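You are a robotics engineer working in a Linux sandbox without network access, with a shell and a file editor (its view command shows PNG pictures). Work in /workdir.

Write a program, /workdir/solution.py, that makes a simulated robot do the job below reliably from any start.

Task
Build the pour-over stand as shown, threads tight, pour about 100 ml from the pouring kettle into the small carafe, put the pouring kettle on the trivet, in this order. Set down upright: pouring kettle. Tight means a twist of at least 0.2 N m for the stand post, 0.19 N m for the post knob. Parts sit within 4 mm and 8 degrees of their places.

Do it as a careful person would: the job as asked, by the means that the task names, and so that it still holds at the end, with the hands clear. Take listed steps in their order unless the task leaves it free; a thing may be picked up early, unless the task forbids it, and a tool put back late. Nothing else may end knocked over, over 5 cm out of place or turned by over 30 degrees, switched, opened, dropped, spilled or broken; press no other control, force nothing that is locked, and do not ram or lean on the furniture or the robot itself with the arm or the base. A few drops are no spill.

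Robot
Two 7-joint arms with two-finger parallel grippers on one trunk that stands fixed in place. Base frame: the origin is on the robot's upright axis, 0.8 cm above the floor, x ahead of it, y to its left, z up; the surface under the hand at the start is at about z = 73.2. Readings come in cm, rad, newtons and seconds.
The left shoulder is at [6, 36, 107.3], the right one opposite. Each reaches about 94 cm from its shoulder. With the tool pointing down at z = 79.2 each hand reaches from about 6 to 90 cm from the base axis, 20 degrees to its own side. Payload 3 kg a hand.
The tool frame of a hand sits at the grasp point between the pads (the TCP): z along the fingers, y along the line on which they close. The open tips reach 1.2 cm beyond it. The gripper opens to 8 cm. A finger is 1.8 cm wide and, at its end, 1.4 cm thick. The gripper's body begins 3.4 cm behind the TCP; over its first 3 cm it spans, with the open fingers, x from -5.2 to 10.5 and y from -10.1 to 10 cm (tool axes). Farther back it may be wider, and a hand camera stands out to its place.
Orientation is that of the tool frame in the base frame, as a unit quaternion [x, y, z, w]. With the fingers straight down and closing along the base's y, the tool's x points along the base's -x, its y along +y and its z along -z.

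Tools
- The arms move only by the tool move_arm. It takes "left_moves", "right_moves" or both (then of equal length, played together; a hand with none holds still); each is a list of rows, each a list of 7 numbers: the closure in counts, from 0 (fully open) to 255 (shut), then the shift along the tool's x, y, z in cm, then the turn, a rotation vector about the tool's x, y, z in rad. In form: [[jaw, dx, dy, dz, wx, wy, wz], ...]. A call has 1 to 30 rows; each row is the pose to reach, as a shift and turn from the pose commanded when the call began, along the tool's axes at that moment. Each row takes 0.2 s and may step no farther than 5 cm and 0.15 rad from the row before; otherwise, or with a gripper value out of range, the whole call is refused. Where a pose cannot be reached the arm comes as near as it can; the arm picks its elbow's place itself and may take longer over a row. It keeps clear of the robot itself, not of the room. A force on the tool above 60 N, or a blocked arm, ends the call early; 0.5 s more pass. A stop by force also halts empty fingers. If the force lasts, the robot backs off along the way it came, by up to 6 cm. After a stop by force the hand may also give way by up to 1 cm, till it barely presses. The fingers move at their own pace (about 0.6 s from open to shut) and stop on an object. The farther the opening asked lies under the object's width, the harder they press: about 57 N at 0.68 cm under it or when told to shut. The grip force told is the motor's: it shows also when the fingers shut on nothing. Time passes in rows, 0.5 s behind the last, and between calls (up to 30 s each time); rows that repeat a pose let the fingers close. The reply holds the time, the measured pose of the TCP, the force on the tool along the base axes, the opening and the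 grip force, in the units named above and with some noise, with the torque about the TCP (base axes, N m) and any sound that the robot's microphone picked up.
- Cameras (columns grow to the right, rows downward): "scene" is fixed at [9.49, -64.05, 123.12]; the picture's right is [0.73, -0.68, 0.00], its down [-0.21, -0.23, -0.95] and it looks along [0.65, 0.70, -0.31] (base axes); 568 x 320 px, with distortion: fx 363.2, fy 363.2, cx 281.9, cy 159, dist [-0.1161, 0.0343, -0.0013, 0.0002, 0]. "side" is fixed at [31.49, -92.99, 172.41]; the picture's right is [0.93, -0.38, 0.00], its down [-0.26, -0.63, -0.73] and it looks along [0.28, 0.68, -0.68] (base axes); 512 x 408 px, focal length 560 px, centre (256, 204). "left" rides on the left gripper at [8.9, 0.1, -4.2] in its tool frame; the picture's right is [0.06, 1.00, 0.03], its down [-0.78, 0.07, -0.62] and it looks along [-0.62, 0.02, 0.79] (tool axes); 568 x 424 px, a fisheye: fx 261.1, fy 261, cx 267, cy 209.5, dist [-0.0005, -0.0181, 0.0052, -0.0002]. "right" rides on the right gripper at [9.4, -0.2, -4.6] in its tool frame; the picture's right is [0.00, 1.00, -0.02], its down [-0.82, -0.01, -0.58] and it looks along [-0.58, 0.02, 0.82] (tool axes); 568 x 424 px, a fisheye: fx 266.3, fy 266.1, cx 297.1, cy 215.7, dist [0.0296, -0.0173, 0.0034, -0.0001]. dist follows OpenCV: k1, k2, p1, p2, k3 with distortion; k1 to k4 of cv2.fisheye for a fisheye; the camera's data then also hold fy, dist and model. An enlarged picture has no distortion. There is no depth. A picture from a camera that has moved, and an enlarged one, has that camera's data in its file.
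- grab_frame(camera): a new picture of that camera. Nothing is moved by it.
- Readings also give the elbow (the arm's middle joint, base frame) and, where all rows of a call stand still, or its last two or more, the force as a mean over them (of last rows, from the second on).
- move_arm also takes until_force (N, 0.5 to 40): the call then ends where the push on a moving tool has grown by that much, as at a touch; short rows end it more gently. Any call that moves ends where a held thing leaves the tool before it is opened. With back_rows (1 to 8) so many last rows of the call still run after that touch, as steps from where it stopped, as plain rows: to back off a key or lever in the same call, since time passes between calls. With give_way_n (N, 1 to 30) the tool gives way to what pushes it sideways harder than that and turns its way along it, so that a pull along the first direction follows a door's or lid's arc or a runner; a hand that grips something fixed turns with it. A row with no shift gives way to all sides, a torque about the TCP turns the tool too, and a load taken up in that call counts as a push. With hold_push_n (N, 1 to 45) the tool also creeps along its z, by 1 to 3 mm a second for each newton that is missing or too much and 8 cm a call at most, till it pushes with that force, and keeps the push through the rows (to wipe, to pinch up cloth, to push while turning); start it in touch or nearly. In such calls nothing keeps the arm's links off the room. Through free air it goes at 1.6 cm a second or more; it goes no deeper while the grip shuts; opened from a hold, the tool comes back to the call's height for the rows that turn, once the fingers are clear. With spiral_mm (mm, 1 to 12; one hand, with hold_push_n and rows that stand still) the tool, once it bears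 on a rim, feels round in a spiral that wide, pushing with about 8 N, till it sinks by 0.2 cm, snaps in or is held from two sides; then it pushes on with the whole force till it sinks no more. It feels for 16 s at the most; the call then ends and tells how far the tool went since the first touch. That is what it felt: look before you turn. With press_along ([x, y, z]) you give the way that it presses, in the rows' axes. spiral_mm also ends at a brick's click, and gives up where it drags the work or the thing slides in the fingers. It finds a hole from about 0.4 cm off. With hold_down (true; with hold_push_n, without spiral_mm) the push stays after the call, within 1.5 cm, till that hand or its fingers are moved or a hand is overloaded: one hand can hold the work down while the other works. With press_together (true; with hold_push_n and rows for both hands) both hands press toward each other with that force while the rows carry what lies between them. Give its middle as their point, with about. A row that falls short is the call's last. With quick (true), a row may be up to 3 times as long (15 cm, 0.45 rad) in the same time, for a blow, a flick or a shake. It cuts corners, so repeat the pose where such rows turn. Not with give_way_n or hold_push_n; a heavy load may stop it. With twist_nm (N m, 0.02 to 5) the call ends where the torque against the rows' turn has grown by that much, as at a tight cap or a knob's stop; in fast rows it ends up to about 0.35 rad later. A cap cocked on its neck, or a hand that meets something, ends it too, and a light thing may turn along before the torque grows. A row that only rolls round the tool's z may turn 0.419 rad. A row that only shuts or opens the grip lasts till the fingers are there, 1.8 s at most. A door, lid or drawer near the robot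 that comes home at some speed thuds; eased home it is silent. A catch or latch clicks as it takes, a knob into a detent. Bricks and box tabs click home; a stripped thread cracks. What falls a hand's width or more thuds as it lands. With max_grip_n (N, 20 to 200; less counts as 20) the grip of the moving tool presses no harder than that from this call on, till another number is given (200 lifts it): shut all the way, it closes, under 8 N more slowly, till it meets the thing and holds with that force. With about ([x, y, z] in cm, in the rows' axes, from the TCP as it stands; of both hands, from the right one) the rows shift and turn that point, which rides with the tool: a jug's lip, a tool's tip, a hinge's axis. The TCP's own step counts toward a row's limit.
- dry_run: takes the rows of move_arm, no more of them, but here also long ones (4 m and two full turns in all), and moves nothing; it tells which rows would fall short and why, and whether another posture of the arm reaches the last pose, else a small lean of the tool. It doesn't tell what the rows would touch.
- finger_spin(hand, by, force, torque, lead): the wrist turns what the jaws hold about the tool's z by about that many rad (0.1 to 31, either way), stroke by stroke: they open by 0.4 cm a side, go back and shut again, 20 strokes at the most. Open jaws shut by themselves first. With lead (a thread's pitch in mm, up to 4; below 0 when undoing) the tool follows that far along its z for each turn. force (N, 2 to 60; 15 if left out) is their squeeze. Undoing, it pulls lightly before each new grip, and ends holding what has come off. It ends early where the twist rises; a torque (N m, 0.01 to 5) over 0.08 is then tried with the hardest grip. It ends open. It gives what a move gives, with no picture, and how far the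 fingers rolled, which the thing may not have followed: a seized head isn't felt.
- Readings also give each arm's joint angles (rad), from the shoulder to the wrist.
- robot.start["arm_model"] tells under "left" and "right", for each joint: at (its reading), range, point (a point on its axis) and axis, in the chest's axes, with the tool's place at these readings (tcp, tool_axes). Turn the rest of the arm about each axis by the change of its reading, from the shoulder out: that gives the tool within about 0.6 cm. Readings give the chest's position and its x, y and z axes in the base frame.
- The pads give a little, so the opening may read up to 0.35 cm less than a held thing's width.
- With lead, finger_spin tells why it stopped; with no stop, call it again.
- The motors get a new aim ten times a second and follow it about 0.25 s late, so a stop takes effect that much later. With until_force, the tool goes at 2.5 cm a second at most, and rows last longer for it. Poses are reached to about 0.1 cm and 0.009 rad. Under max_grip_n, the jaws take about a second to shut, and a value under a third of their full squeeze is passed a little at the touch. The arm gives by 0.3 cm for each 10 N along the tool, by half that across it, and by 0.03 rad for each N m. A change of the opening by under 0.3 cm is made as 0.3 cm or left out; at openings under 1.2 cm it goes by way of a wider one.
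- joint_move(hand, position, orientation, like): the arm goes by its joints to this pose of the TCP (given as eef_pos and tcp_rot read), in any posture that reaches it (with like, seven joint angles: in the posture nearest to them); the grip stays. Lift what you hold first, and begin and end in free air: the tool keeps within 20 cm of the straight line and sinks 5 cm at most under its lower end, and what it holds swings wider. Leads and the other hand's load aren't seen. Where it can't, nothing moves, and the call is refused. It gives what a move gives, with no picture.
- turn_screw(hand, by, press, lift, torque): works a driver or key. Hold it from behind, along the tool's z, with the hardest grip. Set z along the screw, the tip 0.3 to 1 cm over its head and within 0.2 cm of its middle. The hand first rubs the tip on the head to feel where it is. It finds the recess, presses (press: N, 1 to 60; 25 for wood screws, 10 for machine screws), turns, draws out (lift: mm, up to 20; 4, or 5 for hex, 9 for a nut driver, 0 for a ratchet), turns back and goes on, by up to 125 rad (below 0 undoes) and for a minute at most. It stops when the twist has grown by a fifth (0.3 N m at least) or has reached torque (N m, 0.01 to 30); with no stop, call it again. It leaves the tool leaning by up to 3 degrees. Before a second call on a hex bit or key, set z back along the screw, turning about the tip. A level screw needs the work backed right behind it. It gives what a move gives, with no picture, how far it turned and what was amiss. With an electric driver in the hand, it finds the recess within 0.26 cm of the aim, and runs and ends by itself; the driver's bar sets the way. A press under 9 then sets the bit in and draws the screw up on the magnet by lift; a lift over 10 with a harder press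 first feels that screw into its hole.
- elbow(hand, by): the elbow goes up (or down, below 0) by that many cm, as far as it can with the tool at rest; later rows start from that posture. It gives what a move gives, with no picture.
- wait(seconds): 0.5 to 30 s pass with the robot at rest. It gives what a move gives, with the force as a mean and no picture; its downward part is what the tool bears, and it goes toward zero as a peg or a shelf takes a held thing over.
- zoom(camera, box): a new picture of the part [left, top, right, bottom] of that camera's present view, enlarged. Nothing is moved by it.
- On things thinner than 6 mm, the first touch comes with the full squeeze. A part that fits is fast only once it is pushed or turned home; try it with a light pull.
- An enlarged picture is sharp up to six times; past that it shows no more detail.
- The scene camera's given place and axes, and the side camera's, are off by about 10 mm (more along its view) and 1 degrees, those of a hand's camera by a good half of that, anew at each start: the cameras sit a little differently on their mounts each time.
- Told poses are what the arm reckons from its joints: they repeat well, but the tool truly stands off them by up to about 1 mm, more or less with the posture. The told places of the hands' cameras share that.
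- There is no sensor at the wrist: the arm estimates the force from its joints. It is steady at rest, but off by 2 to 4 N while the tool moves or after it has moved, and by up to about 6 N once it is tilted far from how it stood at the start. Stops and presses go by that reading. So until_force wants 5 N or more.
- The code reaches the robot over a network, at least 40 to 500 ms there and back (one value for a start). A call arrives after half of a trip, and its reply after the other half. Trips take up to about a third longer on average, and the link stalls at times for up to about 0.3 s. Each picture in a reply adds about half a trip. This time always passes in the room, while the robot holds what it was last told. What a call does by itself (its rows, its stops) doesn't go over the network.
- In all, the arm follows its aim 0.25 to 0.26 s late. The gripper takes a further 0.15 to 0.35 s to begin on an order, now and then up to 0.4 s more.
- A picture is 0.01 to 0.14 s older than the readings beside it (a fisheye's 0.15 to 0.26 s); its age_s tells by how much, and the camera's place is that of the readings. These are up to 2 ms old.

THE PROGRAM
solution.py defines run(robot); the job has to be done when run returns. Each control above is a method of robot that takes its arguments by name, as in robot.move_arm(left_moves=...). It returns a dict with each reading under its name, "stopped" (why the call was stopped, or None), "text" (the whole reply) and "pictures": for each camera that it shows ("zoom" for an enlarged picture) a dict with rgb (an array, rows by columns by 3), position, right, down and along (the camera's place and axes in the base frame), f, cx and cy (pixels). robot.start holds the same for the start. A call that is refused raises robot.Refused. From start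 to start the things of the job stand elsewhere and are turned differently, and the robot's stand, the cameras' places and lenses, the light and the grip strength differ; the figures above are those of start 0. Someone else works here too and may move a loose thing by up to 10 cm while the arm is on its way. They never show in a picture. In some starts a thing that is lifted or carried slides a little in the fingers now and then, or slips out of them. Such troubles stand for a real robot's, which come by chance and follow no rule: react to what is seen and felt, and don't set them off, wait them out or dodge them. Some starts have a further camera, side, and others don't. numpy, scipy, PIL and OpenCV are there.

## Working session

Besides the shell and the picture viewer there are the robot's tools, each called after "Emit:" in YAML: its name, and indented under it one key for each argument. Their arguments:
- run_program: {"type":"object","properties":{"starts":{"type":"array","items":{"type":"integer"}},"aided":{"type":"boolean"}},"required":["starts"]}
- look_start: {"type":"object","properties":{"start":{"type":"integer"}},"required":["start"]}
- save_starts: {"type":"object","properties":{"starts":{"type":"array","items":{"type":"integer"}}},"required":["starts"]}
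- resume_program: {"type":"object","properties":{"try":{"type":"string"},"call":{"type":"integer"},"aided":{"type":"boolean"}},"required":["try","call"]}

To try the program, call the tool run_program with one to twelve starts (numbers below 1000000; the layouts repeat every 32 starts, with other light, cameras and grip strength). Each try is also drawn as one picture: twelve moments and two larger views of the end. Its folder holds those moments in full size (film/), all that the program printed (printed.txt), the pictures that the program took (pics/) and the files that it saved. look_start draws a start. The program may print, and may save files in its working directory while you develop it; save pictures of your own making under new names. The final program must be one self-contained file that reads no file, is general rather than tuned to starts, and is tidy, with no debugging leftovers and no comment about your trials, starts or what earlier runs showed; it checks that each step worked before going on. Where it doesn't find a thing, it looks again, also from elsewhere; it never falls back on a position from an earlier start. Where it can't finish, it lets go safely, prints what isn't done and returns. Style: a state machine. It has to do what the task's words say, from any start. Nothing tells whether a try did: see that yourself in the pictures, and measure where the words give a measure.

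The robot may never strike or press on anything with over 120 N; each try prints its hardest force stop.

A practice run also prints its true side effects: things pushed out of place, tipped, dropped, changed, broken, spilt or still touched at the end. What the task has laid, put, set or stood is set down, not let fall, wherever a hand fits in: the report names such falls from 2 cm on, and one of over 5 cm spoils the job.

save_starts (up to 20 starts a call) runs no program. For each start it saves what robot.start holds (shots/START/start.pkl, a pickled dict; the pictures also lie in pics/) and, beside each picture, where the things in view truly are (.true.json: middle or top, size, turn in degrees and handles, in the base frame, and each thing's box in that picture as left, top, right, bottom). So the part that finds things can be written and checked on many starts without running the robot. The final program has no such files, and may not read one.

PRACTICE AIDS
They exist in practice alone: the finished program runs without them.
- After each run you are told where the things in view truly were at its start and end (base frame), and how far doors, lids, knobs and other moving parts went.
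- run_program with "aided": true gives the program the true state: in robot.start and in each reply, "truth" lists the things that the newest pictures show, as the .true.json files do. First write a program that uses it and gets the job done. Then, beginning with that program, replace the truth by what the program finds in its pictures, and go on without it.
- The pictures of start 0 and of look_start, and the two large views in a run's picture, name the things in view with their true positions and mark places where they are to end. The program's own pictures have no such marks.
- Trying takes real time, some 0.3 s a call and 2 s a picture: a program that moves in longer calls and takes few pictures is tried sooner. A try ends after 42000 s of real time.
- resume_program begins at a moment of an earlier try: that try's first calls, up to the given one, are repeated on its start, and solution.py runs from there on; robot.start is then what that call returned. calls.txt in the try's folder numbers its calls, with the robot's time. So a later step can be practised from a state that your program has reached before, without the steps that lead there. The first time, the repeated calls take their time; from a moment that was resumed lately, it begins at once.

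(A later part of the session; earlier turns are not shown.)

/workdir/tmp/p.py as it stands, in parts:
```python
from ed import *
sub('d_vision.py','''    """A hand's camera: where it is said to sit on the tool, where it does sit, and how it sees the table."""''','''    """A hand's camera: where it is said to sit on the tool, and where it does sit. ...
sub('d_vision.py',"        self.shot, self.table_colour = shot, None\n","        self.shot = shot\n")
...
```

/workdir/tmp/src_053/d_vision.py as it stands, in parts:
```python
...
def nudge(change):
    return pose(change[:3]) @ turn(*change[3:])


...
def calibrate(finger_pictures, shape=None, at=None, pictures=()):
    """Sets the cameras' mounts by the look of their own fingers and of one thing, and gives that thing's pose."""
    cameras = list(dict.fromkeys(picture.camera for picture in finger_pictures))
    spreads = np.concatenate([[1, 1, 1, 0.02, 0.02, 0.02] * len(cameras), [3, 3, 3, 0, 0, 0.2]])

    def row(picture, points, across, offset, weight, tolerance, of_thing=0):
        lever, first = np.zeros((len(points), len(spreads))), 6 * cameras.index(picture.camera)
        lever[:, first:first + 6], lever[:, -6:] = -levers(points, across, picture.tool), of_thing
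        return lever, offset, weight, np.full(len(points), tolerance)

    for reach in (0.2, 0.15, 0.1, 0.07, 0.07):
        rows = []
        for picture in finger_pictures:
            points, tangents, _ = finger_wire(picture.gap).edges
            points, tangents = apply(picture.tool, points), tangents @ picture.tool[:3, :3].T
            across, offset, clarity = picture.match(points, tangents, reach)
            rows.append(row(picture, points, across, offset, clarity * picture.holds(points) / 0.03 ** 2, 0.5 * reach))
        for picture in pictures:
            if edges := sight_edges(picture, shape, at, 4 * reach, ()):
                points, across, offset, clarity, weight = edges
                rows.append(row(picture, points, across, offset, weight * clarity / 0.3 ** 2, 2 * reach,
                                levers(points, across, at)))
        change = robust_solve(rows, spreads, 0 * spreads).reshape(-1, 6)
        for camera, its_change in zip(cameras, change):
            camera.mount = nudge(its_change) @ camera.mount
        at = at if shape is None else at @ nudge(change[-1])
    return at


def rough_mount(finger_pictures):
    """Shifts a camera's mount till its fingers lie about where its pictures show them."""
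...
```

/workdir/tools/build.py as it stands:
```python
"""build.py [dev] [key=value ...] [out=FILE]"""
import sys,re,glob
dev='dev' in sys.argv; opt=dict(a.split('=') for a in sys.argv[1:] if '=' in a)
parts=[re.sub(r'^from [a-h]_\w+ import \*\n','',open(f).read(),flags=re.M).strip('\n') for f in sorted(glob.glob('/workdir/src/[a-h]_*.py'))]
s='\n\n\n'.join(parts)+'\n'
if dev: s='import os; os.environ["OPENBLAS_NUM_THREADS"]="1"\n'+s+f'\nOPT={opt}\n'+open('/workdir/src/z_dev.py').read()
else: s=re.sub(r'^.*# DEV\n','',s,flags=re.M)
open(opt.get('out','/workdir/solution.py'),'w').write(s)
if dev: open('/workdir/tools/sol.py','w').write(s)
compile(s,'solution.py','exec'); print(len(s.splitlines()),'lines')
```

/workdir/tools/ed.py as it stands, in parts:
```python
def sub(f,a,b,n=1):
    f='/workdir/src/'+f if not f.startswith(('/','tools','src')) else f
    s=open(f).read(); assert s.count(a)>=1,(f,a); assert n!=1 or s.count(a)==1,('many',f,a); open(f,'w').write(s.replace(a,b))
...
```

```bash
cd /workdir && cat src/g_planner.py | sed -n 1,300p
```

```text
from f_scene import *


# ---------------------------------------------------------------- planning

BACK_OFF, LIFT, CARRY_HEIGHT, MOST_TILT = 7.0, 4.0, 24.5, np.radians(44)
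HARD = 5.0
SPOUT_TIP = np.array([SPOUT[-1][0], 0, SPOUT[-1][1]])


def strain(clearance, slack):
    """The cost of working with this much room (cm) and joint slack (rad); infinite where there is too little."""
    clearance, slack = np.minimum(clearance, 3) - 0.15, np.minimum(slack, 0.6) - 0.03
    return np.where((clearance > 0) & (slack > 0), 1 / (abs(clearance) + 0.1) + 0.25 / (abs(slack) + 0.02), np.inf)


def rise_over(name):
    """How high above its seat a thing is brought before it is set in."""
    return PARTS[name].thread + PARTS[name].entry + 3.2


class Errand(NamedTuple):
    """Which hand takes which thing and how; stops are the poses in which it may be put down, if not at its seat."""
    cost: float
    name: str
    hand: Hand
    grasp: np.ndarray
    width: float
    posture: np.ndarray
    stops: np.ndarray


class Planner:
    """Chooses grasps, postures, viewpoints and ways that keep clear of everything."""

    def __init__(self, scene, hands, coming=()):
        self.scene, self.hands, self.coming = scene, hands, coming
        self.shunned, self.chance = [], np.random.default_rng(0)

    def within(self, scene):
        return Planner(scene, self.hands)

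    def other(self, hand):
        return self.hands[hand is self.hands[0]]

    def hand_room(self, tools, gap, but=()):
        """The hand's clearance at these poses; the finger tips may come close to the table."""
        balls = hand_balls(gap)
        height = tools[:, 2, :3] @ balls[:, :3].T + tools[:, 2, 3:] - balls[:, 3] - self.scene.table
        height[:, :-len(PALM)] += 1.5 * (height[:, :-len(PALM)] > 0.2)
        room = height.min(1)
        above = np.flatnonzero(room > 0)
        for some in np.split(above, range(200, len(above), 200)):
            room[some] = np.minimum(room[some], self.scene.clearance(apply(tools[some], balls[:, :3]), balls[:, 3], but))
        return room

    def load_room(self, name, poses, but=()):
        hull = self.scene.shapes[name].hull
        points = apply(poses, hull[thin_out(hull, 1.6)])
        return np.minimum(points[..., 2].min(1) - self.scene.table, self.scene.clearance(points, 0.3, [name, *but]))

    def other_room(self, hand, middles, radii):
        """For each set of balls, the distance from the other arm and what it holds, now and in its coming postures."""
        other = self.other(hand)
        postures = np.array([other.q, *self.coming])
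        theirs, sizes = other.chain.bulk(postures)
        if other.held:
            hull = self.scene.shapes[other.held].hull
            load = apply(other.chain.forward(postures)[0] @ other.hold, hull[thin_out(hull, 6)])
            theirs, sizes = np.concatenate([theirs, load], 1), np.r_[sizes, np.ones(load.shape[1])]
        return np.min([(norm(middles[:, :, None] - balls) - radii[:, None] - sizes).min((1, 2)) for balls in theirs], 0)

    def arm_room(self, hand, q, alone=False):
        """The arm's clearance from the room, from the robot's body and, unless it is alone, from the other arm."""
        middles, radii = hand.chain.bulk(q)
        arm, size = middles[:, :len(FOREARM) + 3], radii[:len(FOREARM) + 3] + 0.5
        room = np.min([self.scene.clearance(arm, size), (arm[..., 2] - size).min(1) - self.scene.table,
                       (box_distance(middles[:, 2:], [-20, -44, 0], [15, 44, 118]) - radii[2:]).min(1)], 0)
        return room if alone else np.minimum(room, self.other_room(hand, middles, radii) / 2)

    def reach(self, hand, tools, gap, but=(), rise=0.0, back=0.0, alone=True, leeway=0.0):
        """Costs and postures (tools, tries) of being at these poses, with a way up and a way back from each.
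        The leeway is how much of the margin round the arm and hand may be used up."""
        legs = [shift(z=up * share) @ tools @ shift(z=-out * share)
                for up, out in ((rise, 0), (0, back)) if up or out for share in (0.4, 1)]
        room = np.full(len(tools), np.inf)
        for leg in [tools, *legs]:
            room[room > 0.15] = np.minimum(room[room > 0.15], self.hand_room(leg[room > 0.15], gap, but) + leeway)
        near = (room > 0.15) & (norm(apply(tools, [0, 0, -21]) - hand.chain.points[0]) < 82)
        cost, postures = np.full((len(tools), 6), np.inf), np.zeros((len(tools), 6, 7))
        if near.any():
            postures[near], slack = hand.chain.solve(tools[near])
            i, k = np.nonzero(slack > 0.03)
            i, slack = np.flatnonzero(near)[i], slack[i, k]
            if len(i):
                q = postures[i, k]
                arm_room = self.arm_room(hand, q, alone)
                for leg in legs[1::2]:
                    then, its_slack = hand.chain.track(q, leg[i], 5)
                    slack, arm_room = np.minimum(slack, its_slack), np.minimum(arm_room, self.arm_room(hand, then, alone))
                twist = 0.15 * abs(q[:, [2, 4]]).sum(1) + 0.03 * norm(q - hand.q)
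                cost[i, k] = strain(np.minimum(room[i], arm_room + leeway), slack) + twist
        return cost, postures

    def dislike(self, name):
        """What each grasp of a thing costs against the best one; infinite where the open hand would touch the thing."""
        part = PARTS[name]
        balls = np.array([hand_balls(opening) for opening in part.openings])
        room = (self.scene.shapes[name].distance(apply(part.grasps, balls[..., :3])) - balls[..., 3]).min(1)
        cost = 1.2 * norm(part.grasps[:, :3, 2] - part.grasps[0, :3, 2]) * (name != "kettle")
        if not part.round:  # held by one end, a thing sags between pads that close across its length
            cost += (9 + 12 * len(self.shunned)) * part.grasps[:, 1, 1] ** 2 * part.for_seat
        return np.where(room > -0.2, cost, np.inf)

    def handle(self, hand, name, poses, grasps, placing, leeway=0.0):
        """Costs and postures (grasps, poses, tries) of taking a thing up from these poses, or of setting it down there."""
        part = PARTS[name]
        tools = (poses @ grasps[:, None]).reshape(-1, 4, 4)
        but, rise = ([name, part.parent], rise_over(name)) if placing else ([name], LIFT)
        cost, postures = self.reach(hand, tools, part.openings.max(), but, rise, BACK_OFF, leeway=leeway)
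        return cost.reshape(len(grasps), len(poses), 6), postures.reshape(len(grasps), len(poses), 6, 7)

    def pouring(self, yaws, tilt):
        """The kettle's poses at this tilt, with the spout's tip near the dripper's middle and the spout 1 cm off its rim."""
        tilted = shift(-0.7) @ turn(y=tilt) @ pose(-SPOUT_TIP)
        points = apply(tilted, self.scene.shapes["kettle"].surface[::5])
        outside = np.maximum(norm(points[:, :2]) - self.scene.shapes["dripper"].high[0], 0)
        height = np.max(np.sqrt(1 - outside[outside < 1] ** 2) - points[outside < 1, 2], initial=2.0)
        return pose(place(self.scene.seat("dripper")) + UP * (DRIPPER_TOP + height)) @ turn(z=yaws) @ tilted

    def level_ways(self, hand, postures, starts, grasps, goals, pour, extra=0.0):
        """The best way to carry the kettle upright from one of the starts to one of the goals, and to pour or let go.
        Gives its cost, the numbers of its start and goal, and the tool's poses up to a place over the goal."""
        s, g, long_way = (v.ravel() for v in np.mgrid[:len(starts), :len(goals), :2])
        swing = wrap(yaw_of(goals[g]) - yaw_of(starts[s]))
        swing -= 2 * np.pi * np.sign(swing) * long_way
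        s, g, swing = s[abs(swing) < 4.5], g[abs(swing) < 4.5], swing[abs(swing) < 4.5]
        first = shift(z=np.maximum(self.scene.table + LIFT - starts[s, 2, 3], 0)) @ starts[s] @ grasps[s]
        last = shift(z=0.0 if pour else LIFT) @ goals[g] @ grasps[s]
        high = [shift(z=self.scene.table + CARRY_HEIGHT - (end @ inverse(grasps[s]))[:, 2, 3]) @ end for end in (first, last)]
        high = [pose(unit((hand.chain.points[0] - place(top)) * [1, 1, 0]) * abs(top - end)[:, 2, 3:] * 0.25) @ top
                for top, end in zip(high, (first, last))]
        unturned = pose(place(high[1])) @ turn(z=-swing) @ pose(rotation=high[1][:, :3, :3])
        way = [blend(first, high[0], share) for share in np.linspace(0, 1, 5)]
        for share in np.linspace(0, 1, 13)[1:]:
            between = blend(high[0], unturned, share)
            way.append(pose(place(between)) @ turn(z=swing * share) @ pose(rotation=between[:, :3, :3]))
        way += [blend(high[1], last, share) for share in np.linspace(0, 1, 5)[1:]]
        if pour:
            tail = [self.pouring(yaw_of(goals[g]), tilt) @ grasps[s] for tilt in np.linspace(0, MOST_TILT, 6)[1:]]
        else:
            tail = [goals[g] @ grasps[s] @ shift(z=-BACK_OFF * share) for share in (0, 0.5, 1)]
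        tools = np.stack(way + tail, 1)
        q, slack = np.tile(postures[s, None], (1, tools.shape[1], 1)), np.ones(len(s))
        for k in range(tools.shape[1]):
            live = slack > 0.03
            if live.any():
                q[live, k], now = hand.chain.track(q[live, k - 1], tools[live, k], 3)
                slack[live] = np.minimum(slack[live], now)
        effort = 0.08 * norm(np.diff(q, axis=1)).sum(1) + np.broadcast_to(extra, (len(starts), len(goals)))[s, g]
        hope, best = strain(3, slack) + effort, (np.inf, 0, 0, None)
        for i in np.argsort(hope)[:250]:
            if hope[i] + 0.3 < best[0]:
                loads = tools[i] @ inverse(grasps[s[i]])
                room = min(self.hand_room(tools[i], PARTS["kettle"].openings.max(), ["kettle"]).min(),
                           self.load_room("kettle", loads[:len(way) - 4 * pour]).min(), self.arm_room(hand, q[i], True).min(),
                           self.load_room("kettle", loads, ["dripper"]).min() if pour else 3)
                if (cost := strain(room, slack[i]) + effort[i]) < best[0]:
                    best = cost, s[i], g[i], tools[i, :len(way)]
        return best

    def goals(self, name, pour):
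        """The poses in which a thing may be brought to its place."""
        if pour:
            return self.pouring(np.arange(24) * np.pi / 12, 0.0)
        return shift(z=PARTS[name].thread) @ self.scene.seat(name) @ all_round(1 if name == "brass arm" else 24)

    def taking(self, name):
        """Costs and postures (hands, grasps, turns, tries) of taking a thing up from where it is."""
        poses = self.scene.poses[name] @ all_round(24 if PARTS[name].round else 1)
        cost, postures = map(np.array, zip(*(self.handle(hand, name, poses, PARTS[name].grasps, False) for hand in self.hands)))
        for hand, posture in self.shunned:
            cost[self.hands.index(hand)] += 3.0 * (norm(postures[self.hands.index(hand)] - posture) < 0.6)
        caught = self.load_room(name, shift(z=[2.5, 4, 5.5, 7]) @ poses[0], self.scene.built).min() < 0.3
        return cost + self.dislike(name)[:, None, None] + HARD * caught, postures

    def setting(self, name, places, final):
        """The costs (hands, grasps, places) of setting a thing down, in the best of each place's turns."""
        usable = PARTS[name].for_seat | (not final)
        cost = np.full((2, len(usable), len(places)), np.inf)
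        for its_cost, hand in zip(cost, self.hands):
            tries = self.handle(hand, name, places.reshape(-1, 4, 4), PARTS[name].grasps[usable], final)[0]
            its_cost[usable] = tries.reshape(usable.sum(), *places.shape[:2], 6).min((2, 3))
        return cost

    def transfers(self, name, taking, places, extra, final, pour=False):
        """For each hand, the cheapest errand that brings a thing to one of the places, which have these extra costs."""
        part, at, errands = PARTS[name], self.scene.poses[name], []
        setting = [None] * 2 if name == "kettle" else self.setting(name, places, final)
        for hand, cost, postures, then in zip(self.hands, *taking, setting):
            cost = np.where((part.for_seat | (not final))[:, None, None], cost, np.inf)
            if not np.isfinite(cost).any() or not len(places):
                continue
            if name == "kettle":
                g, t, k = np.unravel_index(np.argsort(cost, None), cost.shape)
                unlike = np.sort(np.unique(np.c_[g, np.round(postures[g, t, k] / 2)], axis=0, return_index=True)[1])
                g, t, k = (v[unlike][np.isfinite(cost[g, t, k][unlike])][:20] for v in (g, t, k))
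                total, i, goal, _ = self.level_ways(hand, postures[g, t, k], np.tile(at, (len(g), 1, 1)), part.grasps[g],
                                                    places[:, 0], pour, cost[g, t, k, None] + extra)
                g, t, k = g[i], t[i], k[i]
            else:
                totals = cost[..., None] + (then + extra)[:, None, None]
                total, (g, t, k, goal) = totals.min(), np.unravel_index(totals.argmin(), totals.shape)
            grasp = all_round(cost.shape[1])[t] @ part.grasps[g]
            errands.append(Errand(total, name, hand, grasp, part.widths[g], postures[g, t, k], None if final else places[goal]))
        return errands

    def errands(self, name, pour=False, aside=False, away_from=None):
        """Ways to bring a thing to its seat, or to a place on the table from where that will be easier."""
        later, taking = self.within(self.scene.foreseen(name)), self.taking(name)
        goals = later.goals(name, pour)[:, None]
        errands = [] if aside else self.transfers(name, taking, goals, 0.0, True, pour)
        if np.isfinite(taking[0]).any() and all(errand.cost > 8 for errand in errands) and not later.scene.is_seated(name):
            places = self.scene.free_places(name)
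            there, finish = later.setting(name, places, False), later.setting(name, goals[::3], True).min(2)
            for _ in range(2):
                onward = (there + (self.dislike(name) + finish)[..., None]).min((0, 1)) + 3
                finish = np.minimum(finish, (there + onward).min(2, initial=np.inf))
            if away_from:
                hull = apply(self.scene.poses[away_from], self.scene.shapes[away_from].hull)
                onward += 20 * ramp(norm(place(places[:, :1]) - hull).min(1), 18, 8) ** 2
            errands += self.transfers(name, taking, places, onward, False)
        return [errand for errand in errands if np.isfinite(errand.cost)]

    def hardship(self, name, scene):
        return self.within(scene).taking(name)[0].min()

    def next_errand(self, name, pour):
        """What to do next for this thing's step. A thing that the stand would shut in, or one in the way, is set aside first."""
        scene = self.scene
        loose = [other for other in PARTS if other not in scene.built and other != "kettle"]

        def shut_in(other):
            bare = scene.without(*(each for each in loose if each != other))
            then = self.hardship(other, bare.foreseen(other))
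            return then > HARD and self.hardship(other, bare) < then - 2

        for wanted in [other for other in loose if other != name and shut_in(other)] + [name]:
            errands, hardship = self.errands(wanted, pour, wanted != name), self.hardship(wanted, scene)
            if hardship > HARD and not scene.is_seated(wanted):
                others = [other for other in loose if other != wanted]
                for group in [*combinations(others, 1), *combinations(others, 2)]:
                    if self.hardship(wanted, scene.without(*group)) < hardship - 2:
                        if asides := sum((self.errands(other, False, True, wanted) for other in group), []):
                            errands = asides
                            break
            if errands:
                self.last_cost = min(errand.cost for errand in errands)  # DEV
                return min(errands, key=lambda errand: errand.cost)
        raise Trouble(f"no way was found to take the {name}", name)

    def cheapest(self, cost, postures, tools, purpose):
        if not np.isfinite(cost).any():
            raise Trouble(f"no way was found to {purpose}")
        i, k = np.unravel_index(cost.argmin(), cost.shape)
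        self.last_cost = cost[i, k]  # DEV
        return tools[i], postures[i, k]

    def detour(self, hand, cost, postures):
        """An extra cost for each possible posture to which the straight way is barred."""
        extra, possible = np.zeros(cost.shape), np.isfinite(cost)
        if possible.any():
            room = [self.arm_room(hand, hand.q + (postures[possible] - hand.q) * share) for share in (0.3, 0.5, 0.7, 0.85)]
            extra[possible] = 2 * ramp(np.min(room, 0), 4, -2)
        return extra

    def viewpoint(self, hand, target, distances, slopes, earlier=(), subject=()):
        """A tool pose and posture from which the camera sees the target freely, away from the earlier eyes."""
        far, slope, bearing, roll = (v.ravel() for v in np.meshgrid(
            distances, np.radians(slopes), np.arange(18) * np.pi / 9, np.arange(4) * np.pi / 2))
        gaze = slanting(bearing, slope)
        eyes = target - gaze * far[:, None]
        tools = frame(eyes, gaze, UP) @ turn(z=roll) @ turn(y=0.4) @ pose(-place(hand.camera.mount))
        cost, postures = self.reach(hand, tools, 8, alone=False)
        lines = target + (eyes - target)[:, None] * np.linspace(0.15, 0.8, 14)[:, None]
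        sight = np.minimum(self.scene.clearance(lines, 0, subject), self.other_room(hand, lines, np.zeros(1)) + 2)
        cost += 3 * ramp(sight, 4.5, 1)[:, None]
        for eye in earlier:
            cost += 2 * ramp(norm(unit(eye - target) + gaze), 0.6, 0)[:, None]
        return self.cheapest(cost + self.detour(hand, cost, postures), postures, tools, "look at the work")

    def level_view(self, hand, yaw):
        """The pose and posture in which a hand watches the carafe while the other one pours."""
        pourer = self.other(hand)
        coming = [pourer.q]
        for tilt in np.linspace(0, MOST_TILT + 0.1, 4)[1:]:
            coming.append(pourer.chain.track(coming[-1][None], self.pouring([yaw], tilt) @ inverse(pourer.hold))[0][0])
        middle = place(self.scene.poses["carafe"]) + 4 * UP
        return Planner(self.scene, self.hands, coming[2:]).viewpoint(hand, middle, [27, 36], [17, 25], (), self.scene.built[:3])
```

```bash
cd /workdir && python tools/build.py dev && cd tools && (time python sim.py 2>&1 | tail -40) 2>&1 | cut -c1-220
```

```text
2096 lines
0 cork:R2.5 cara:R2.0 post:Rv8.1 post:R1.6 bras:L1.7 knob:L2.1 stop2.6 drip:L1.7 kett:R3.2 view3.2 | swing 123 cpu 21
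1 cork:L2.4 cara:L2.4 post:Lv8.4 post:L1.6 bras:L1.7 knob:L2.1 stop2.4 drip:L1.7 kett:R3.2 view3.2 | swing 129 cpu 17
2 cara:Lv6.3 cork:L5.3 cara:R1.6 post:Rv20.4 post:Rv8.0 post:R1.7 bras:L2.0 knob:L2.1 stop3.5 drip:L1.7 kett:R3.7 view3.7 | swing 152 cpu 35
3 cork:L4.0 cara:L1.6 post:Lv18.6 post:Lv10.4 post:L1.6 bras:L1.7 knob:L2.1 stop2.7 drip:L1.8 kett:L3.6 view3.6 | swing 125 cpu 28
4 cork:R2.3 cara:L2.1 drip:Lv6.4 post:Lv9.4 post:L2.1 bras:L2.0 knob:L3.3 stop3.3 drip:L1.7 kett:R3.2 view3.2 | swing 138 cpu 22
5 cork:L2.1 cara:L2.2 drip:Rv6.7 post:Lv11.3 post:L1.7 bras:L1.7 knob:L2.1 stop2.9 drip:R1.8 kett:R3.3 view3.3 | swing 146 cpu 27
6 cork:R2.2 cara:L2.3 post:Lv15.3 post:Rv8.4 post:L1.7 bras:L1.9 knob:L6.2 stop3.1 drip:L1.7 kett:R7.6 view7.6 | swing 139 cpu 21
7 cork:L2.0 cara:L1.6 drip:Lv6.9 post:Lv24.3 post:Lv11.6 post:L1.9 bras:R2.8 knob:Lv10.6 knob:L2.1 stop2.6 drip:R1.7 kett:R3.9 view3.9 | swing 166 cpu 34
8 cork:R2.2 cara:R1.6 post:Rv11.6 post:R1.7 bras:R1.6 knob:R2.1 stop4.8 drip:R2.1 kett:R3.3 view3.3 | swing 109 cpu 17
9 cork:R2.0 cara:R1.9 post:Rv8.2 post:R1.6 bras:R1.6 knob:R2.1 stop5.0 drip:R1.9 kett:R6.0 view6.0 | swing 118 cpu 20
10 cork:L1.8 cara:L1.5 post:Lv10.5 post:L1.7 bras:L1.7 knob:L2.1 stop2.7 drip:L1.8 kett:R3.2 view3.2 | swing 112 cpu 20
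11 knob:Lv7.7 cork:L2.4 cara:L1.9 post:Lv13.9 post:L1.6 bras:L1.7 knob:L2.1 stop2.7 drip:L1.8 kett:R3.2 view3.2 | swing 144 cpu 21
12 cork:L3.6 cara:R1.7 post:Lv11.8 post:R1.6 bras:R1.7 drip:Lv6.5 knob:Lv7.7 knob:L2.1 stop3.3 drip:L1.7 kett:R3.6 view3.6 | swing 179 cpu 26
13 cork:L3.0 cara:L2.0 post:Lv8.7 post:L1.7 bras:L1.7 drip:Lv6.7 knob:Lv10.0 knob:L2.2 stop3.0 drip:L1.7 kett:Rv7.9 kett:R3.2 view3.2 | swing 178 cpu 29
14 cork:R1.8 cara:L2.0 post:Lv13.5 post:L1.9 bras:L2.0 knob:L2.5 stop3.5 drip:L1.7 kett:R3.7 view3.7 | swing 121 cpu 21
15 cork:L2.4 cara:L3.0 post:Lv14.5 post:L1.7 bras:L1.7 knob:L2.2 stop3.3 drip:L1.7 kett:R3.2 view3.2 | swing 133 cpu 19

real	3m22.032s
user	6m21.700s
sys	0m0.398s
```

```bash
cd /workdir && PYTHONPATH=tools python - <<'E'
from ed import *
sub('d_vision.py','''        at = at if shape is None else at @ nudge(change[-1])
    return at
''','''        at = at if shape is None else at @ nudge(change[-1])
    for picture in (*finger_pictures, *pictures):
        picture.made.clear()
    return at
''')
E
python tools/build.py dev && python -c "import solution" && cat src/z_dev.py
```

```text
2098 lines
# dev only: recorder, log and resume
import pickle, time, sys, os, traceback
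np.set_printoptions(suppress=True, precision=2, linewidth=200)
TN = {'cork pad':'cork pad','carafe':'small carafe','brass arm':'brass arm','dripper':'cone dripper','post':'stand post','knob':'post knob','kettle':'pouring kettle','trivet':'trivet','base':'stand base'}
class D: log = None; rec = None; job = None; truth = {}; calls = 0; pic = -1; t = 0
def truth_error(name, at):
    t = D.truth.get(TN.get(name))
    return None if t is None else apply(at, D.job.scene.shapes[name].middle) - t['centre']
def dev(tag, **k):
    if D.log is None: return
    pickle.dump(('dev', tag, dict(k), D.pic), D.rec)
    if 'at' in k: k['err'] = truth_error(k['name'], k.pop('at'))
    print('   ', tag, 'p%d' % D.pic, *[f'{n}={np.round(v, 2) if isinstance(v, (float, np.ndarray, list)) else v}'.replace('name=', '') for n, v in k.items() if v is not None], file=D.log, flush=True)
class Recorder:
    def __init__(s, robot): s.robot, s.start, s.Refused = robot, robot.start, robot.Refused
    def __getattr__(s, name):
        def call(**k):
            try: r = getattr(s.robot, name)(**k)
            except s.Refused as e: print('    REFUSED', name, e, file=D.log, flush=True); raise
            D.calls += 1; t0 = D.t; D.t = r.get('time_s', D.t); q = {a: b for a, b in r.items() if a != 'pictures'}
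            for c, p in (r.get('pictures') or {}).items():
                D.pic += 1; D.truth = {t['name']: t for t in r.get('truth') or [] if 'centre' in t}
                h = D.job.hands[k['camera'] == 'right']; j = D.job
                pickle.dump(('pic', dict(p, rgb=cv2.imencode('.png', p['rgb'])[1]), dict(side=h.side, gap=h.gap, told=h.camera.told, mount=h.camera.mount, state=j.state.name, step=j.todo[:1], poses=dict(j.scene.poses), built=list(j.scene.built), held=j.hand.held, hold=j.hand.hold, tool=j.hand.tool, truth=D.truth), D.pic), D.rec)
            pickle.dump(('call', name, k, q), D.rec); D.rec.flush()
            odd = {a: b for a, b in q.items() if 'out of reach' in a or 'stops so far' in a or 'sound' in a or 'heard' in a or a == 'fingers rolled'}
            if name == 'joint_move':
                e = abs(np.array(r[k['hand'] + '_joint angles']) - k['like']).max()
                if e > 0.25: odd['posture off'] = round(e, 2)
            if odd or (r.get('stopped') and 'as much as was asked' not in r['stopped'] and 'torque grew' not in r['stopped']): print('    !', name, k.get('by', ''), (r.get('stopped') or '')[:130], odd, file=D.log, flush=True)
            return r
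        return call
def snapshot(job):
    return dict(job={k: v for k, v in vars(job).items() if k not in ('robot', 'scene', 'hands', 'planner', 'finger_pictures', 'hand', 'shunned', 'empty', 'state', 'advance')}, state=job.state.name, hand=job.hands.index(job.hand),
                scene={k: v for k, v in vars(job.scene).items() if k != 'shapes'}, hands=[({k: v for k, v in vars(h).items() if k not in ('robot', 'chain', 'camera', 'reply')}, h.camera.mount, None) for h in job.hands])
def restore(job, s):
    vars(job).update(s['job']); vars(job.scene).update(s['scene']); job.state = State[s['state']]; job.hand = job.hands[s['hand']]
    for h, (v, m, c) in zip(job.hands, s['hands']): vars(h).update(v); h.camera.mount = m
def records(run):
    with open(f'/workdir/runs/{run}/rec.pkl', 'rb') as f:
        while True:
            try: yield pickle.load(f)
            except Exception: return
def run(robot):
    D.log, D.rec = open('log.txt', 'w'), open('rec.pkl', 'wb'); rb = Recorder(robot); snap = None; D.t = robot.start['time_s']
    if D.t > 0:
        for r in [r for run in OPT['resume'].split(',') for r in records(run) if r[0] in ('start', 'snap')]:
            if r[0] == 'start': rb.start = r[1]
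            if r[0] == 'snap' and r[1] <= D.t + 0.05 and (snap is None or r[1] > snap[1]): snap = r
    pickle.dump(('start', rb.start), D.rec)
    job = D.job = Job(rb)
    if snap: restore(job, snap[2]); D.calls = snap[3]; [h.note(robot.start) for h in job.hands]
    advance = job.advance
    def traced():
        pickle.dump(('snap', D.t, snapshot(job), D.calls), D.rec)
        D.bad = getattr(D, 'bad', 0) + (job.state is State.RECOVER)
        if D.bad > int(OPT.get('bad', 5)) or D.t > 1900 or OPT.get('until', '').replace('-', ' ') in (job.state.name, *job.todo[:1]): job.todo = []; return State.END
        print(job.state.name, job.todo[:1], job.hand.side, 'via' * (job.stops is not None), 'call', D.calls, 't', D.t, 'cpu %.0f' % time.process_time(), 'cost %.1f' % getattr(job.planner, 'last_cost', 0), file=D.log, flush=True)
        n = job.troubles; s = advance()
        return s
    job.advance = traced
    class Tee:
        def write(s, t): out.write(t); D.log.write(t)
        def flush(s): out.flush(); D.log.flush()
    out, sys.stdout = sys.stdout, Tee()
    if 'exp' in OPT: exec(open('/workdir/tmp/' + OPT['exp']).read(), globals()); job.run = lambda: exp(job)
    try: job.run(); print('poured %.0f' % job.poured, 'cpu %.0f' % time.process_time())
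    except Exception: print(traceback.format_exc()[-900:])
    finally: sys.stdout = out; D.log.close(); D.rec.close()
```

Emit:
run_program:
  starts: [102,103,104,105,106,107,108,109,110,111]
  aided: true

```text
start 102: the program ran to its end; ended at 1151 s after 648 calls; force stops 0; side effects: none; picture: runs/057_start102/film.png
truly, at the start (base frame, cm): cork pad middle [63.3, 16.2, 74.2], turned 178.0 degrees; small carafe middle [84.6, 28.1, 79.6], turned 121.0 degrees; brass arm middle [63.9, 2.7, 74.5], turned -95.0 degrees; cone dripper middle [85.0, 15.5, 77.0], turned -131.0 degrees; stand post middle [73.3, 28.0, 74.9], turned 27.0 degrees; post knob middle [70.3, 12.2, 74.4], turned 2.0 degrees; pouring kettle middle [76.1, -29.2, 78.6], turned -6.0 degrees; trivet top [63.6, -15.4, 74.2], turned -170.0 degrees
truly, at the end (base frame, cm): cork pad middle [76.1, -3.9, 75.6], turned 163.0 degrees; small carafe middle [76.1, -4.1, 82.1], turned 52.0 degrees; brass arm middle [76.2, 0.0, 91.0], turned -89.0 degrees; cone dripper middle [76.2, -3.9, 92.3], turned -149.0 degrees; stand post middle [76.1, 5.4, 84.2], turned -71.0 degrees; post knob middle [76.1, 5.4, 92.9], turned 56.0 degrees; pouring kettle middle [63.2, -15.3, 79.4], turned -16.0 degrees; trivet top [63.6, -15.4, 74.2], turned -170.0 degrees
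truly, parts that move: sample box inner wall turns from 90 (shut) to 0 (open) degrees: -0 at the start, -0 to -0 on the way, -0 at the end; sample box wall top turns from 90 (shut) to 0 (open) degrees: -0 at the start, -0 to -0 on the way, -0 at the end; sample box front wall turns from 90 (shut) to 0 (open) degrees: -0 at the start, -0 to -0 on the way, -0 at the end; sample box left front ear turns from 90 (shut) to 0 (open) degrees: -0 at the start, -0 to -0 on the way, -0 at the end; sample box right front ear turns from 90 (shut) to 0 (open) degrees: -0 at the start, -0 to -0 on the way, -0 at the end; sample box left side turns from 90 (shut) to 0 (open) degrees: -0 at the start, -0 to -0 on the way, -0 at the end
Trouble in PICK: the fingers missed the carafe
Trouble in PICK: the fingers missed the carafe
Trouble in PICK: the fingers missed the carafe
Trouble in PICK: the fingers missed the carafe
Trouble in SEAT: the post did not come to rest in its place
poured 106 cpu 63

start 103: the program ran to its end; ended at 1024 s after 644 calls; force stops 0; side effects: none; picture: runs/057_start103/film.png
truly, at the start (base frame, cm): cork pad middle [52.7, 18.4, 75.3], turned -60.0 degrees; small carafe middle [59.6, 27.1, 80.8], turned 109.0 degrees; brass arm middle [57.6, 5.7, 75.6], turned -65.0 degrees; cone dripper middle [72.7, 29.4, 78.2], turned -89.0 degrees; stand post middle [69.1, 36.6, 76.0], turned 153.0 degrees; post knob middle [67.1, 18.3, 75.6], turned 158.0 degrees; pouring kettle middle [69.1, -24.8, 79.8], turned 7.0 degrees; trivet top [63.6, -10.5, 75.4], turned -167.0 degrees
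truly, at the end (base frame, cm): cork pad middle [73.2, 2.8, 76.7], turned -105.0 degrees; small carafe middle [73.2, 2.8, 83.3], turned 94.0 degrees; brass arm middle [71.3, 6.2, 92.2], turned -61.0 degrees; cone dripper middle [73.2, 2.7, 93.5], turned 16.0 degrees; stand post middle [68.7, 10.9, 85.4], turned -112.0 degrees; post knob middle [68.7, 10.9, 94.1], turned 20.0 degrees; pouring kettle middle [62.9, -10.3, 80.6], turned 0.0 degrees; trivet top [63.6, -10.5, 75.4], turned -167.0 degrees
truly, parts that move: sample box inner wall turns from 90 (shut) to 0 (open) degrees: -0 at the start, -0 to -0 on the way, -0 at the end; sample box wall top turns from 90 (shut) to 0 (open) degrees: -0 at the start, -0 to -0 on the way, -0 at the end; sample box front wall turns from 90 (shut) to 0 (open) degrees: -0 at the start, -0 to -0 on the way, -0 at the end; sample box left front ear turns from 90 (shut) to 0 (open) degrees: -0 at the start, -0 to -0 on the way, -0 at the end; sample box right front ear turns from 90 (shut) to 0 (open) degrees: -0 at the start, -0 to -0 on the way, -0 at the end; sample box right side turns from 90 (shut) to 0 (open) degrees: -0 at the start, -0 to -0 on the way, -0 at the end; sample box left side turns from 90 (shut) to 0 (open) degrees: -0 at the start, -0 to -0 on the way, -0 at the end
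Trouble in LIFT: the right hand did not arrive: stopped in row 8 (right hand): the held thing left the tool; the commanded pose is now the measured one
poured 102 cpu 79

start 104: the program ran to its end; ended at 917 s after 523 calls; force stops 0; side effects: none; picture: runs/057_start104/film.png
truly, at the start (base frame, cm): cork pad middle [63.4, -7.0, 74.0], turned -89.0 degrees; small carafe middle [67.0, 5.3, 79.5], turned -16.0 degrees; brass arm middle [58.6, -17.2, 74.3], turned -96.0 degrees; cone dripper middle [85.3, -9.8, 76.9], turned -164.0 degrees; stand post middle [72.1, -9.5, 74.7], turned 28.0 degrees; post knob middle [61.5, 1.0, 74.3], turned -115.0 degrees; pouring kettle middle [58.5, -51.6, 78.4], turned 9.0 degrees; trivet top [56.0, -34.2, 74.0], turned 147.0 degrees
truly, at the end (base frame, cm): cork pad middle [71.0, -27.9, 75.4], turned -98.0 degrees; small carafe middle [70.9, -28.1, 82.0], turned -24.0 degrees; brass arm middle [73.4, -24.9, 90.8], turned -128.0 degrees; cone dripper middle [71.0, -28.0, 92.2], turned 145.0 degrees; stand post middle [76.7, -20.6, 84.1], turned 111.0 degrees; post knob middle [76.7, -20.6, 92.8], turned -148.0 degrees; pouring kettle middle [55.4, -34.0, 79.2], turned -15.0 degrees; trivet top [56.0, -34.2, 74.0], turned 147.0 degrees
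truly, parts that move: sample box inner wall turns from 90 (shut) to 0 (open) degrees: -0 at the start, -0 to -0 on the way, -0 at the end; sample box left front ear turns from 90 (shut) to 0 (open) degrees: -0 at the start, -0 to -0 on the way, -0 at the end; sample box wall top turns from 90 (shut) to 0 (open) degrees: -0 at the start, -0 to -0 on the way, -0 at the end; sample box front wall turns from 90 (shut) to 0 (open) degrees: -0 at the start, -0 to -0 on the way, -0 at the end; sample box right front ear turns from 90 (shut) to 0 (open) degrees: -0 at the start, -0 to -0 on the way, -0 at the end; sample box left side turns from 90 (shut) to 0 (open) degrees: -0 at the start, -0 to -0 on the way, -0 at the end
poured 101 cpu 52

start 105: the program ran to its end; ended at 923 s after 602 calls; force stops 0; side effects: none; picture: runs/057_start105/film.png
truly, at the start (base frame, cm): cork pad middle [60.9, -3.4, 75.6], turned -94.0 degrees; small carafe middle [71.5, 6.7, 81.1], turned 127.0 degrees; brass arm middle [57.9, -15.1, 75.9], turned -98.0 degrees; cone dripper middle [87.2, -0.7, 78.5], turned 92.0 degrees; stand post middle [67.4, -2.2, 76.4], turned -33.0 degrees; post knob middle [59.4, 9.4, 75.9], turned -79.0 degrees; pouring kettle middle [73.1, -45.7, 80.1], turned 112.0 degrees; trivet top [58.0, -33.1, 75.7], turned -178.0 degrees; trivet middle [58.0, -33.1, 75.3], turned -88.0 degrees
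truly, at the end (base frame, cm): cork pad middle [71.4, -23.9, 77.0], turned -135.0 degrees; small carafe middle [71.4, -24.0, 83.7], turned 74.0 degrees; brass arm middle [73.1, -20.3, 92.4], turned -117.0 degrees; cone dripper middle [71.3, -23.7, 93.8], turned 95.0 degrees; stand post middle [75.5, -15.5, 85.7], turned -71.0 degrees; post knob middle [75.5, -15.5, 94.4], turned -99.0 degrees; pouring kettle middle [58.4, -32.6, 80.9], turned -135.0 degrees; trivet top [58.0, -33.1, 75.7], turned -178.0 degrees
truly, parts that move: sample box inner wall turns from 90 (shut) to 0 (open) degrees: -0 at the start, -0 to -0 on the way, -0 at the end; sample box wall top turns from 90 (shut) to 0 (open) degrees: -0 at the start, -0 to -0 on the way, -0 at the end; sample box left front ear turns from 90 (shut) to 0 (open) degrees: -0 at the start, -0 to -0 on the way, -0 at the end; sample box front wall turns from 90 (shut) to 0 (open) degrees: -0 at the start, -0 to -0 on the way, -0 at the end; sample box right front ear turns from 90 (shut) to 0 (open) degrees: -0 at the start, -0 to -0 on the way, -0 at the end; sample box right side turns from 90 (shut) to 0 (open) degrees: -0 at the start, -0 to -0 on the way, -0 at the end
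Trouble in SEAT: the carafe has left the fingers
poured 103 cpu 60

start 106: the program ran to its end; ended at 1286 s after 665 calls; force stops 0; side effects: none; picture: runs/057_start106/film.png
truly, at the start (base frame, cm): cork pad middle [54.7, 26.9, 74.7], turned -76.0 degrees; small carafe middle [76.6, 37.3, 80.2], turned -38.0 degrees; brass arm middle [58.3, 14.7, 75.0], turned -75.0 degrees; cone dripper middle [71.3, 48.0, 77.6], turned -47.0 degrees; stand post middle [51.6, 42.5, 75.4], turned 131.0 degrees; post knob middle [69.7, 35.9, 75.0], turned -145.0 degrees; pouring kettle middle [72.8, -8.3, 79.1], turned -158.0 degrees; trivet top [64.6, 0.1, 74.8], turned -168.0 degrees
truly, at the end (base frame, cm): cork pad middle [74.3, 14.7, 76.1], turned -131.0 degrees; small carafe middle [74.4, 14.8, 82.7], turned -44.0 degrees; brass arm middle [73.1, 18.3, 91.5], turned -69.0 degrees; cone dripper middle [74.4, 14.8, 92.9], turned -114.0 degrees; stand post middle [71.1, 23.4, 84.8], turned -145.0 degrees; post knob middle [71.1, 23.4, 93.5], turned -177.0 degrees; pouring kettle middle [65.1, 0.6, 79.9], turned -135.0 degrees; trivet top [64.6, 0.1, 74.8], turned -168.0 degrees
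truly, parts that move: sample box inner wall turns from 90 (shut) to 0 (open) degrees: -0 at the start, -0 to -0 on the way, -0 at the end; sample box wall top turns from 90 (shut) to 0 (open) degrees: -0 at the start, -0 to -0 on the way, -0 at the end; sample box front wall turns from 90 (shut) to 0 (open) degrees: -0 at the start, -0 to -0 on the way, -0 at the end; sample box left front ear turns from 90 (shut) to 0 (open) degrees: -0 at the start, -0 to -0 on the way, -0 at the end; sample box right front ear turns from 90 (shut) to 0 (open) degrees: -0 at the start, -0 to -0 on the way, -0 at the end; sample box right side turns from 90 (shut) to 0 (open) degrees: -0 at the start, -0 to -0 on the way, -0 at the end
Trouble in PICK: the fingers missed the carafe
Trouble in PICK: the fingers missed the carafe
Trouble in PICK: the fingers missed the carafe
Trouble in PICK: the fingers missed the carafe
Trouble in PICK: the fingers missed the carafe
poured 103 cpu 69

start 107: the program ran to its end; ended at 887 s after 563 calls; force stops 0; side effects: none; picture: runs/057_start107/film.png
truly, at the start (base frame, cm): cork pad middle [61.7, 36.0, 74.9], turned -94.0 degrees; small carafe middle [70.4, 48.7, 80.4], turned 112.0 degrees; brass arm middle [53.3, 37.4, 75.2], turned 113.0 degrees; cone dripper middle [72.5, 34.4, 77.8], turned -75.0 degrees; stand post middle [58.8, 48.3, 75.4], turned 122.0 degrees; post knob middle [82.3, 21.4, 75.1], turned -123.0 degrees; pouring kettle middle [71.3, -10.7, 79.3], turned -168.0 degrees; trivet top [62.1, 1.5, 74.9], turned 171.0 degrees; trivet middle [62.1, 1.5, 74.6], turned -99.0 degrees
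truly, at the end (base frame, cm): cork pad middle [71.4, 15.1, 76.3], turned -66.0 degrees; small carafe middle [71.3, 15.0, 82.8], turned 66.0 degrees; brass arm middle [70.3, 18.8, 91.7], turned -78.0 degrees; cone dripper middle [71.1, 15.0, 93.1], turned -62.0 degrees; stand post middle [69.2, 24.1, 85.0], turned 99.0 degrees; post knob middle [69.2, 24.1, 93.7], turned -116.0 degrees; pouring kettle middle [62.6, 2.0, 80.1], turned -135.0 degrees; trivet top [62.1, 1.5, 74.9], turned 171.0 degrees
truly, parts that move: sample box inner wall turns from 90 (shut) to 0 (open) degrees: -0 at the start, -0 to -0 on the way, -0 at the end; sample box wall top turns from 90 (shut) to 0 (open) degrees: -0 at the start, -0 to -0 on the way, -0 at the end; sample box front wall turns from 90 (shut) to 0 (open) degrees: -0 at the start, -0 to -0 on the way, -0 at the end; sample box left front ear turns from 90 (shut) to 0 (open) degrees: -0 at the start, -0 to -0 on the way, -0 at the end; sample box right front ear turns from 90 (shut) to 0 (open) degrees: -0 at the start, -0 to -0 on the way, -0 at the end; sample box right side turns from 90 (shut) to 0 (open) degrees: -0 at the start, -0 to -0 on the way, -0 at the end; sample box right back ear turns from 90 (shut) to 0 (open) degrees: 0 at the start, 0 to 0 on the way, 0 at the end
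poured 97 cpu 59

start 108: the program ran to its end; ended at 1041 s after 596 calls; force stops 0; side effects: none; picture: runs/057_start108/film.png
truly, at the start (base frame, cm): cork pad middle [81.0, 20.3, 74.9], turned -89.0 degrees; small carafe middle [62.2, 14.9, 80.3], turned -69.0 degrees; brass arm middle [58.1, -6.2, 75.2], turned -99.0 degrees; cone dripper middle [73.9, 12.5, 77.7], turned -115.0 degrees; stand post middle [57.0, 26.0, 75.3], turned 89.0 degrees; post knob middle [82.6, 11.6, 75.1], turned 105.0 degrees; pouring kettle middle [75.4, -34.0, 79.3], turned 176.0 degrees; trivet top [58.0, -22.3, 74.9], turned -174.0 degrees
truly, at the end (base frame, cm): cork pad middle [71.6, -9.3, 76.3], turned -32.0 degrees; small carafe middle [71.6, -9.3, 82.8], turned -84.0 degrees; brass arm middle [71.5, -5.4, 91.7], turned -89.0 degrees; cone dripper middle [71.5, -9.3, 93.0], turned -126.0 degrees; stand post middle [71.4, 0.0, 84.9], turned -173.0 degrees; post knob middle [71.4, 0.0, 93.6], turned 103.0 degrees; pouring kettle middle [58.3, -21.7, 80.1], turned -135.0 degrees; trivet top [58.0, -22.3, 74.9], turned -174.0 degrees
truly, parts that move: sample box inner wall turns from 90 (shut) to 0 (open) degrees: -0 at the start, -0 to -0 on the way, -0 at the end; sample box wall top turns from 90 (shut) to 0 (open) degrees: -0 at the start, -0 to -0 on the way, -0 at the end; sample box front wall turns from 90 (shut) to 0 (open) degrees: -0 at the start, -0 to -0 on the way, -0 at the end; sample box left front ear turns from 90 (shut) to 0 (open) degrees: -0 at the start, -0 to -0 on the way, -0 at the end; sample box right front ear turns from 90 (shut) to 0 (open) degrees: -0 at the start, -0 to -0 on the way, -0 at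 the end; sample box right side turns from 90 (shut) to 0 (open) degrees: -0 at the start, -0 to -0 on the way, -0 at the end; sample box left side turns from 90 (shut) to 0 (open) degrees: -0 at the start, -0 to -0 on the way, -0 at the end
poured 101 cpu 62

start 109: the program ran to its end; ended at 1311 s after 722 calls; force stops 0; side effects: none; picture: runs/057_start109/film.png
truly, at the start (base frame, cm): cork pad middle [78.7, 22.1, 75.4], turned -175.0 degrees; small carafe middle [72.4, 31.1, 80.8], turned -115.0 degrees; brass arm middle [62.3, 2.2, 75.7], turned -68.0 degrees; cone dripper middle [88.9, 13.0, 78.2], turned -4.0 degrees; stand post middle [67.9, 23.8, 76.1], turned 113.0 degrees; post knob middle [92.4, 30.9, 75.6], turned 142.0 degrees; pouring kettle middle [83.0, -28.6, 79.8], turned -12.0 degrees; trivet top [65.1, -14.7, 75.4], turned 172.0 degrees
truly, at the end (base frame, cm): cork pad middle [76.4, -0.1, 76.8], turned 20.0 degrees; small carafe middle [76.3, -0.2, 83.3], turned 146.0 degrees; brass arm middle [76.9, 3.8, 92.2], turned -99.0 degrees; cone dripper middle [76.3, 0.0, 93.5], turned 2.0 degrees; stand post middle [77.8, 9.1, 85.4], turned -124.0 degrees; post knob middle [77.8, 9.1, 94.1], turned -38.0 degrees; pouring kettle middle [64.5, -14.4, 80.6], turned -30.0 degrees; trivet top [65.1, -14.7, 75.4], turned 172.0 degrees
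truly, parts that move: sample box inner wall turns from 90 (shut) to 0 (open) degrees: -0 at the start, -0 to -0 on the way, -0 at the end; sample box wall top turns from 90 (shut) to 0 (open) degrees: -0 at the start, -0 to -0 on the way, -0 at the end; sample box front wall turns from 90 (shut) to 0 (open) degrees: -0 at the start, -0 to -0 on the way, -0 at the end; sample box right front ear turns from 90 (shut) to 0 (open) degrees: -0 at the start, -0 to -0 on the way, -0 at the end; sample box left front ear turns from 90 (shut) to 0 (open) degrees: -0 at the start, -0 to -0 on the way, -0 at the end; sample box right side turns from 90 (shut) to 0 (open) degrees: -0 at the start, -0 to -0 on the way, -0 at the end
Trouble in CARRY: the left hand did not arrive: stopped (left hand): the held thing left the tool; the commanded pose is now the measured one
Trouble in CARRY: the left hand did not arrive: stopped in row 10 (left hand): the held thing left the tool; the commanded pose is now the measured one
poured 101 cpu 86

start 110: the program ran to its end; ended at 820 s after 522 calls; force stops 0; side effects: none; picture: runs/057_start110/film.png
truly, at the start (base frame, cm): cork pad middle [60.8, 10.4, 74.3], turned -88.0 degrees; small carafe middle [80.1, 25.2, 79.8], turned -1.0 degrees; brass arm middle [63.2, -2.2, 74.6], turned -110.0 degrees; cone dripper middle [82.3, 13.4, 77.2], turned -85.0 degrees; stand post middle [67.7, 27.0, 74.7], turned 139.0 degrees; post knob middle [59.9, 17.7, 74.6], turned -142.0 degrees; pouring kettle middle [77.4, -33.1, 78.7], turned -95.0 degrees; trivet top [63.0, -20.4, 74.4], turned 174.0 degrees
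truly, at the end (base frame, cm): cork pad middle [74.4, -5.3, 75.7], turned -83.0 degrees; small carafe middle [74.4, -5.3, 82.3], turned -71.0 degrees; brass arm middle [75.1, -1.5, 91.1], turned -99.0 degrees; cone dripper middle [74.4, -5.3, 92.5], turned -96.0 degrees; stand post middle [76.0, 3.8, 84.4], turned -125.0 degrees; post knob middle [76.0, 3.8, 93.1], turned 177.0 degrees; pouring kettle middle [62.3, -20.4, 79.5], turned 0.0 degrees; trivet top [63.0, -20.4, 74.4], turned 174.0 degrees
truly, parts that move: sample box inner wall turns from 90 (shut) to 0 (open) degrees: -0 at the start, -0 to -0 on the way, -0 at the end; sample box wall top turns from 90 (shut) to 0 (open) degrees: -0 at the start, -0 to -0 on the way, -0 at the end; sample box front wall turns from 90 (shut) to 0 (open) degrees: -0 at the start, -0 to -0 on the way, -0 at the end; sample box left front ear turns from 90 (shut) to 0 (open) degrees: -0 at the start, -0 to -0 on the way, -0 at the end; sample box right front ear turns from 90 (shut) to 0 (open) degrees: -0 at the start, -0 to -0 on the way, -0 at the end; sample box right side turns from 90 (shut) to 0 (open) degrees: -0 at the start, -0 to -0 on the way, -0 at the end; sample box back wall turns from 90 (shut) to 0 (open) degrees: -0 at the start, -0 to -0 on the way, -0 at the end; sample box left side turns from 90 (shut) to 0 (open) degrees: -0 at the start, -0 to -0 on the way, -0 at the end
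Trouble in PLAN: no way was found to take the post
poured 97 cpu 49

start 111: the program ran to its end; ended at 963 s after 551 calls; force stops 0; side effects: none; picture: runs/057_start111/film.png
truly, at the start (base frame, cm): cork pad middle [67.7, 17.9, 74.2], turned -78.0 degrees; small carafe middle [92.2, 29.7, 79.6], turned -141.0 degrees; brass arm middle [63.4, 5.8, 74.5], turned -115.0 degrees; cone dripper middle [85.5, 20.4, 77.0], turned 85.0 degrees; stand post middle [74.7, 27.4, 74.9], turned -96.0 degrees; post knob middle [69.5, 28.4, 74.4], turned -89.0 degrees; pouring kettle middle [74.3, -24.7, 78.6], turned -165.0 degrees; trivet top [62.4, -11.6, 74.2], turned 166.0 degrees
truly, at the end (base frame, cm): cork pad middle [75.8, 0.1, 75.6], turned 92.0 degrees; small carafe middle [75.6, 0.0, 82.1], turned -159.0 degrees; brass arm middle [76.2, 4.0, 91.0], turned -96.0 degrees; cone dripper middle [75.7, 0.2, 92.3], turned 64.0 degrees; stand post middle [76.7, 9.3, 84.2], turned -101.0 degrees; post knob middle [76.7, 9.3, 92.9], turned -103.0 degrees; pouring kettle middle [63.1, -11.4, 79.4], turned -165.0 degrees; trivet top [62.4, -11.6, 74.2], turned 166.0 degrees
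truly, parts that move: sample box inner wall turns from 90 (shut) to 0 (open) degrees: -0 at the start, -0 to -0 on the way, -0 at the end; sample box wall top turns from 90 (shut) to 0 (open) degrees: -0 at the start, -0 to -0 on the way, -0 at the end; sample box front wall turns from 90 (shut) to 0 (open) degrees: -0 at the start, -0 to -0 on the way, -0 at the end; sample box left front ear turns from 90 (shut) to 0 (open) degrees: -0 at the start, -0 to -0 on the way, -0 at the end; sample box right front ear turns from 90 (shut) to 0 (open) degrees: -0 at the start, -0 to -0 on the way, -0 at the end; sample box right side turns from 90 (shut) to 0 (open) degrees: -0 at the start, -0 to -0 on the way, -0 at the end
Trouble in PICK: the cork pad is not where it was
Trouble in SEAT: the carafe did not come to rest in its place
poured 101 cpu 59
```

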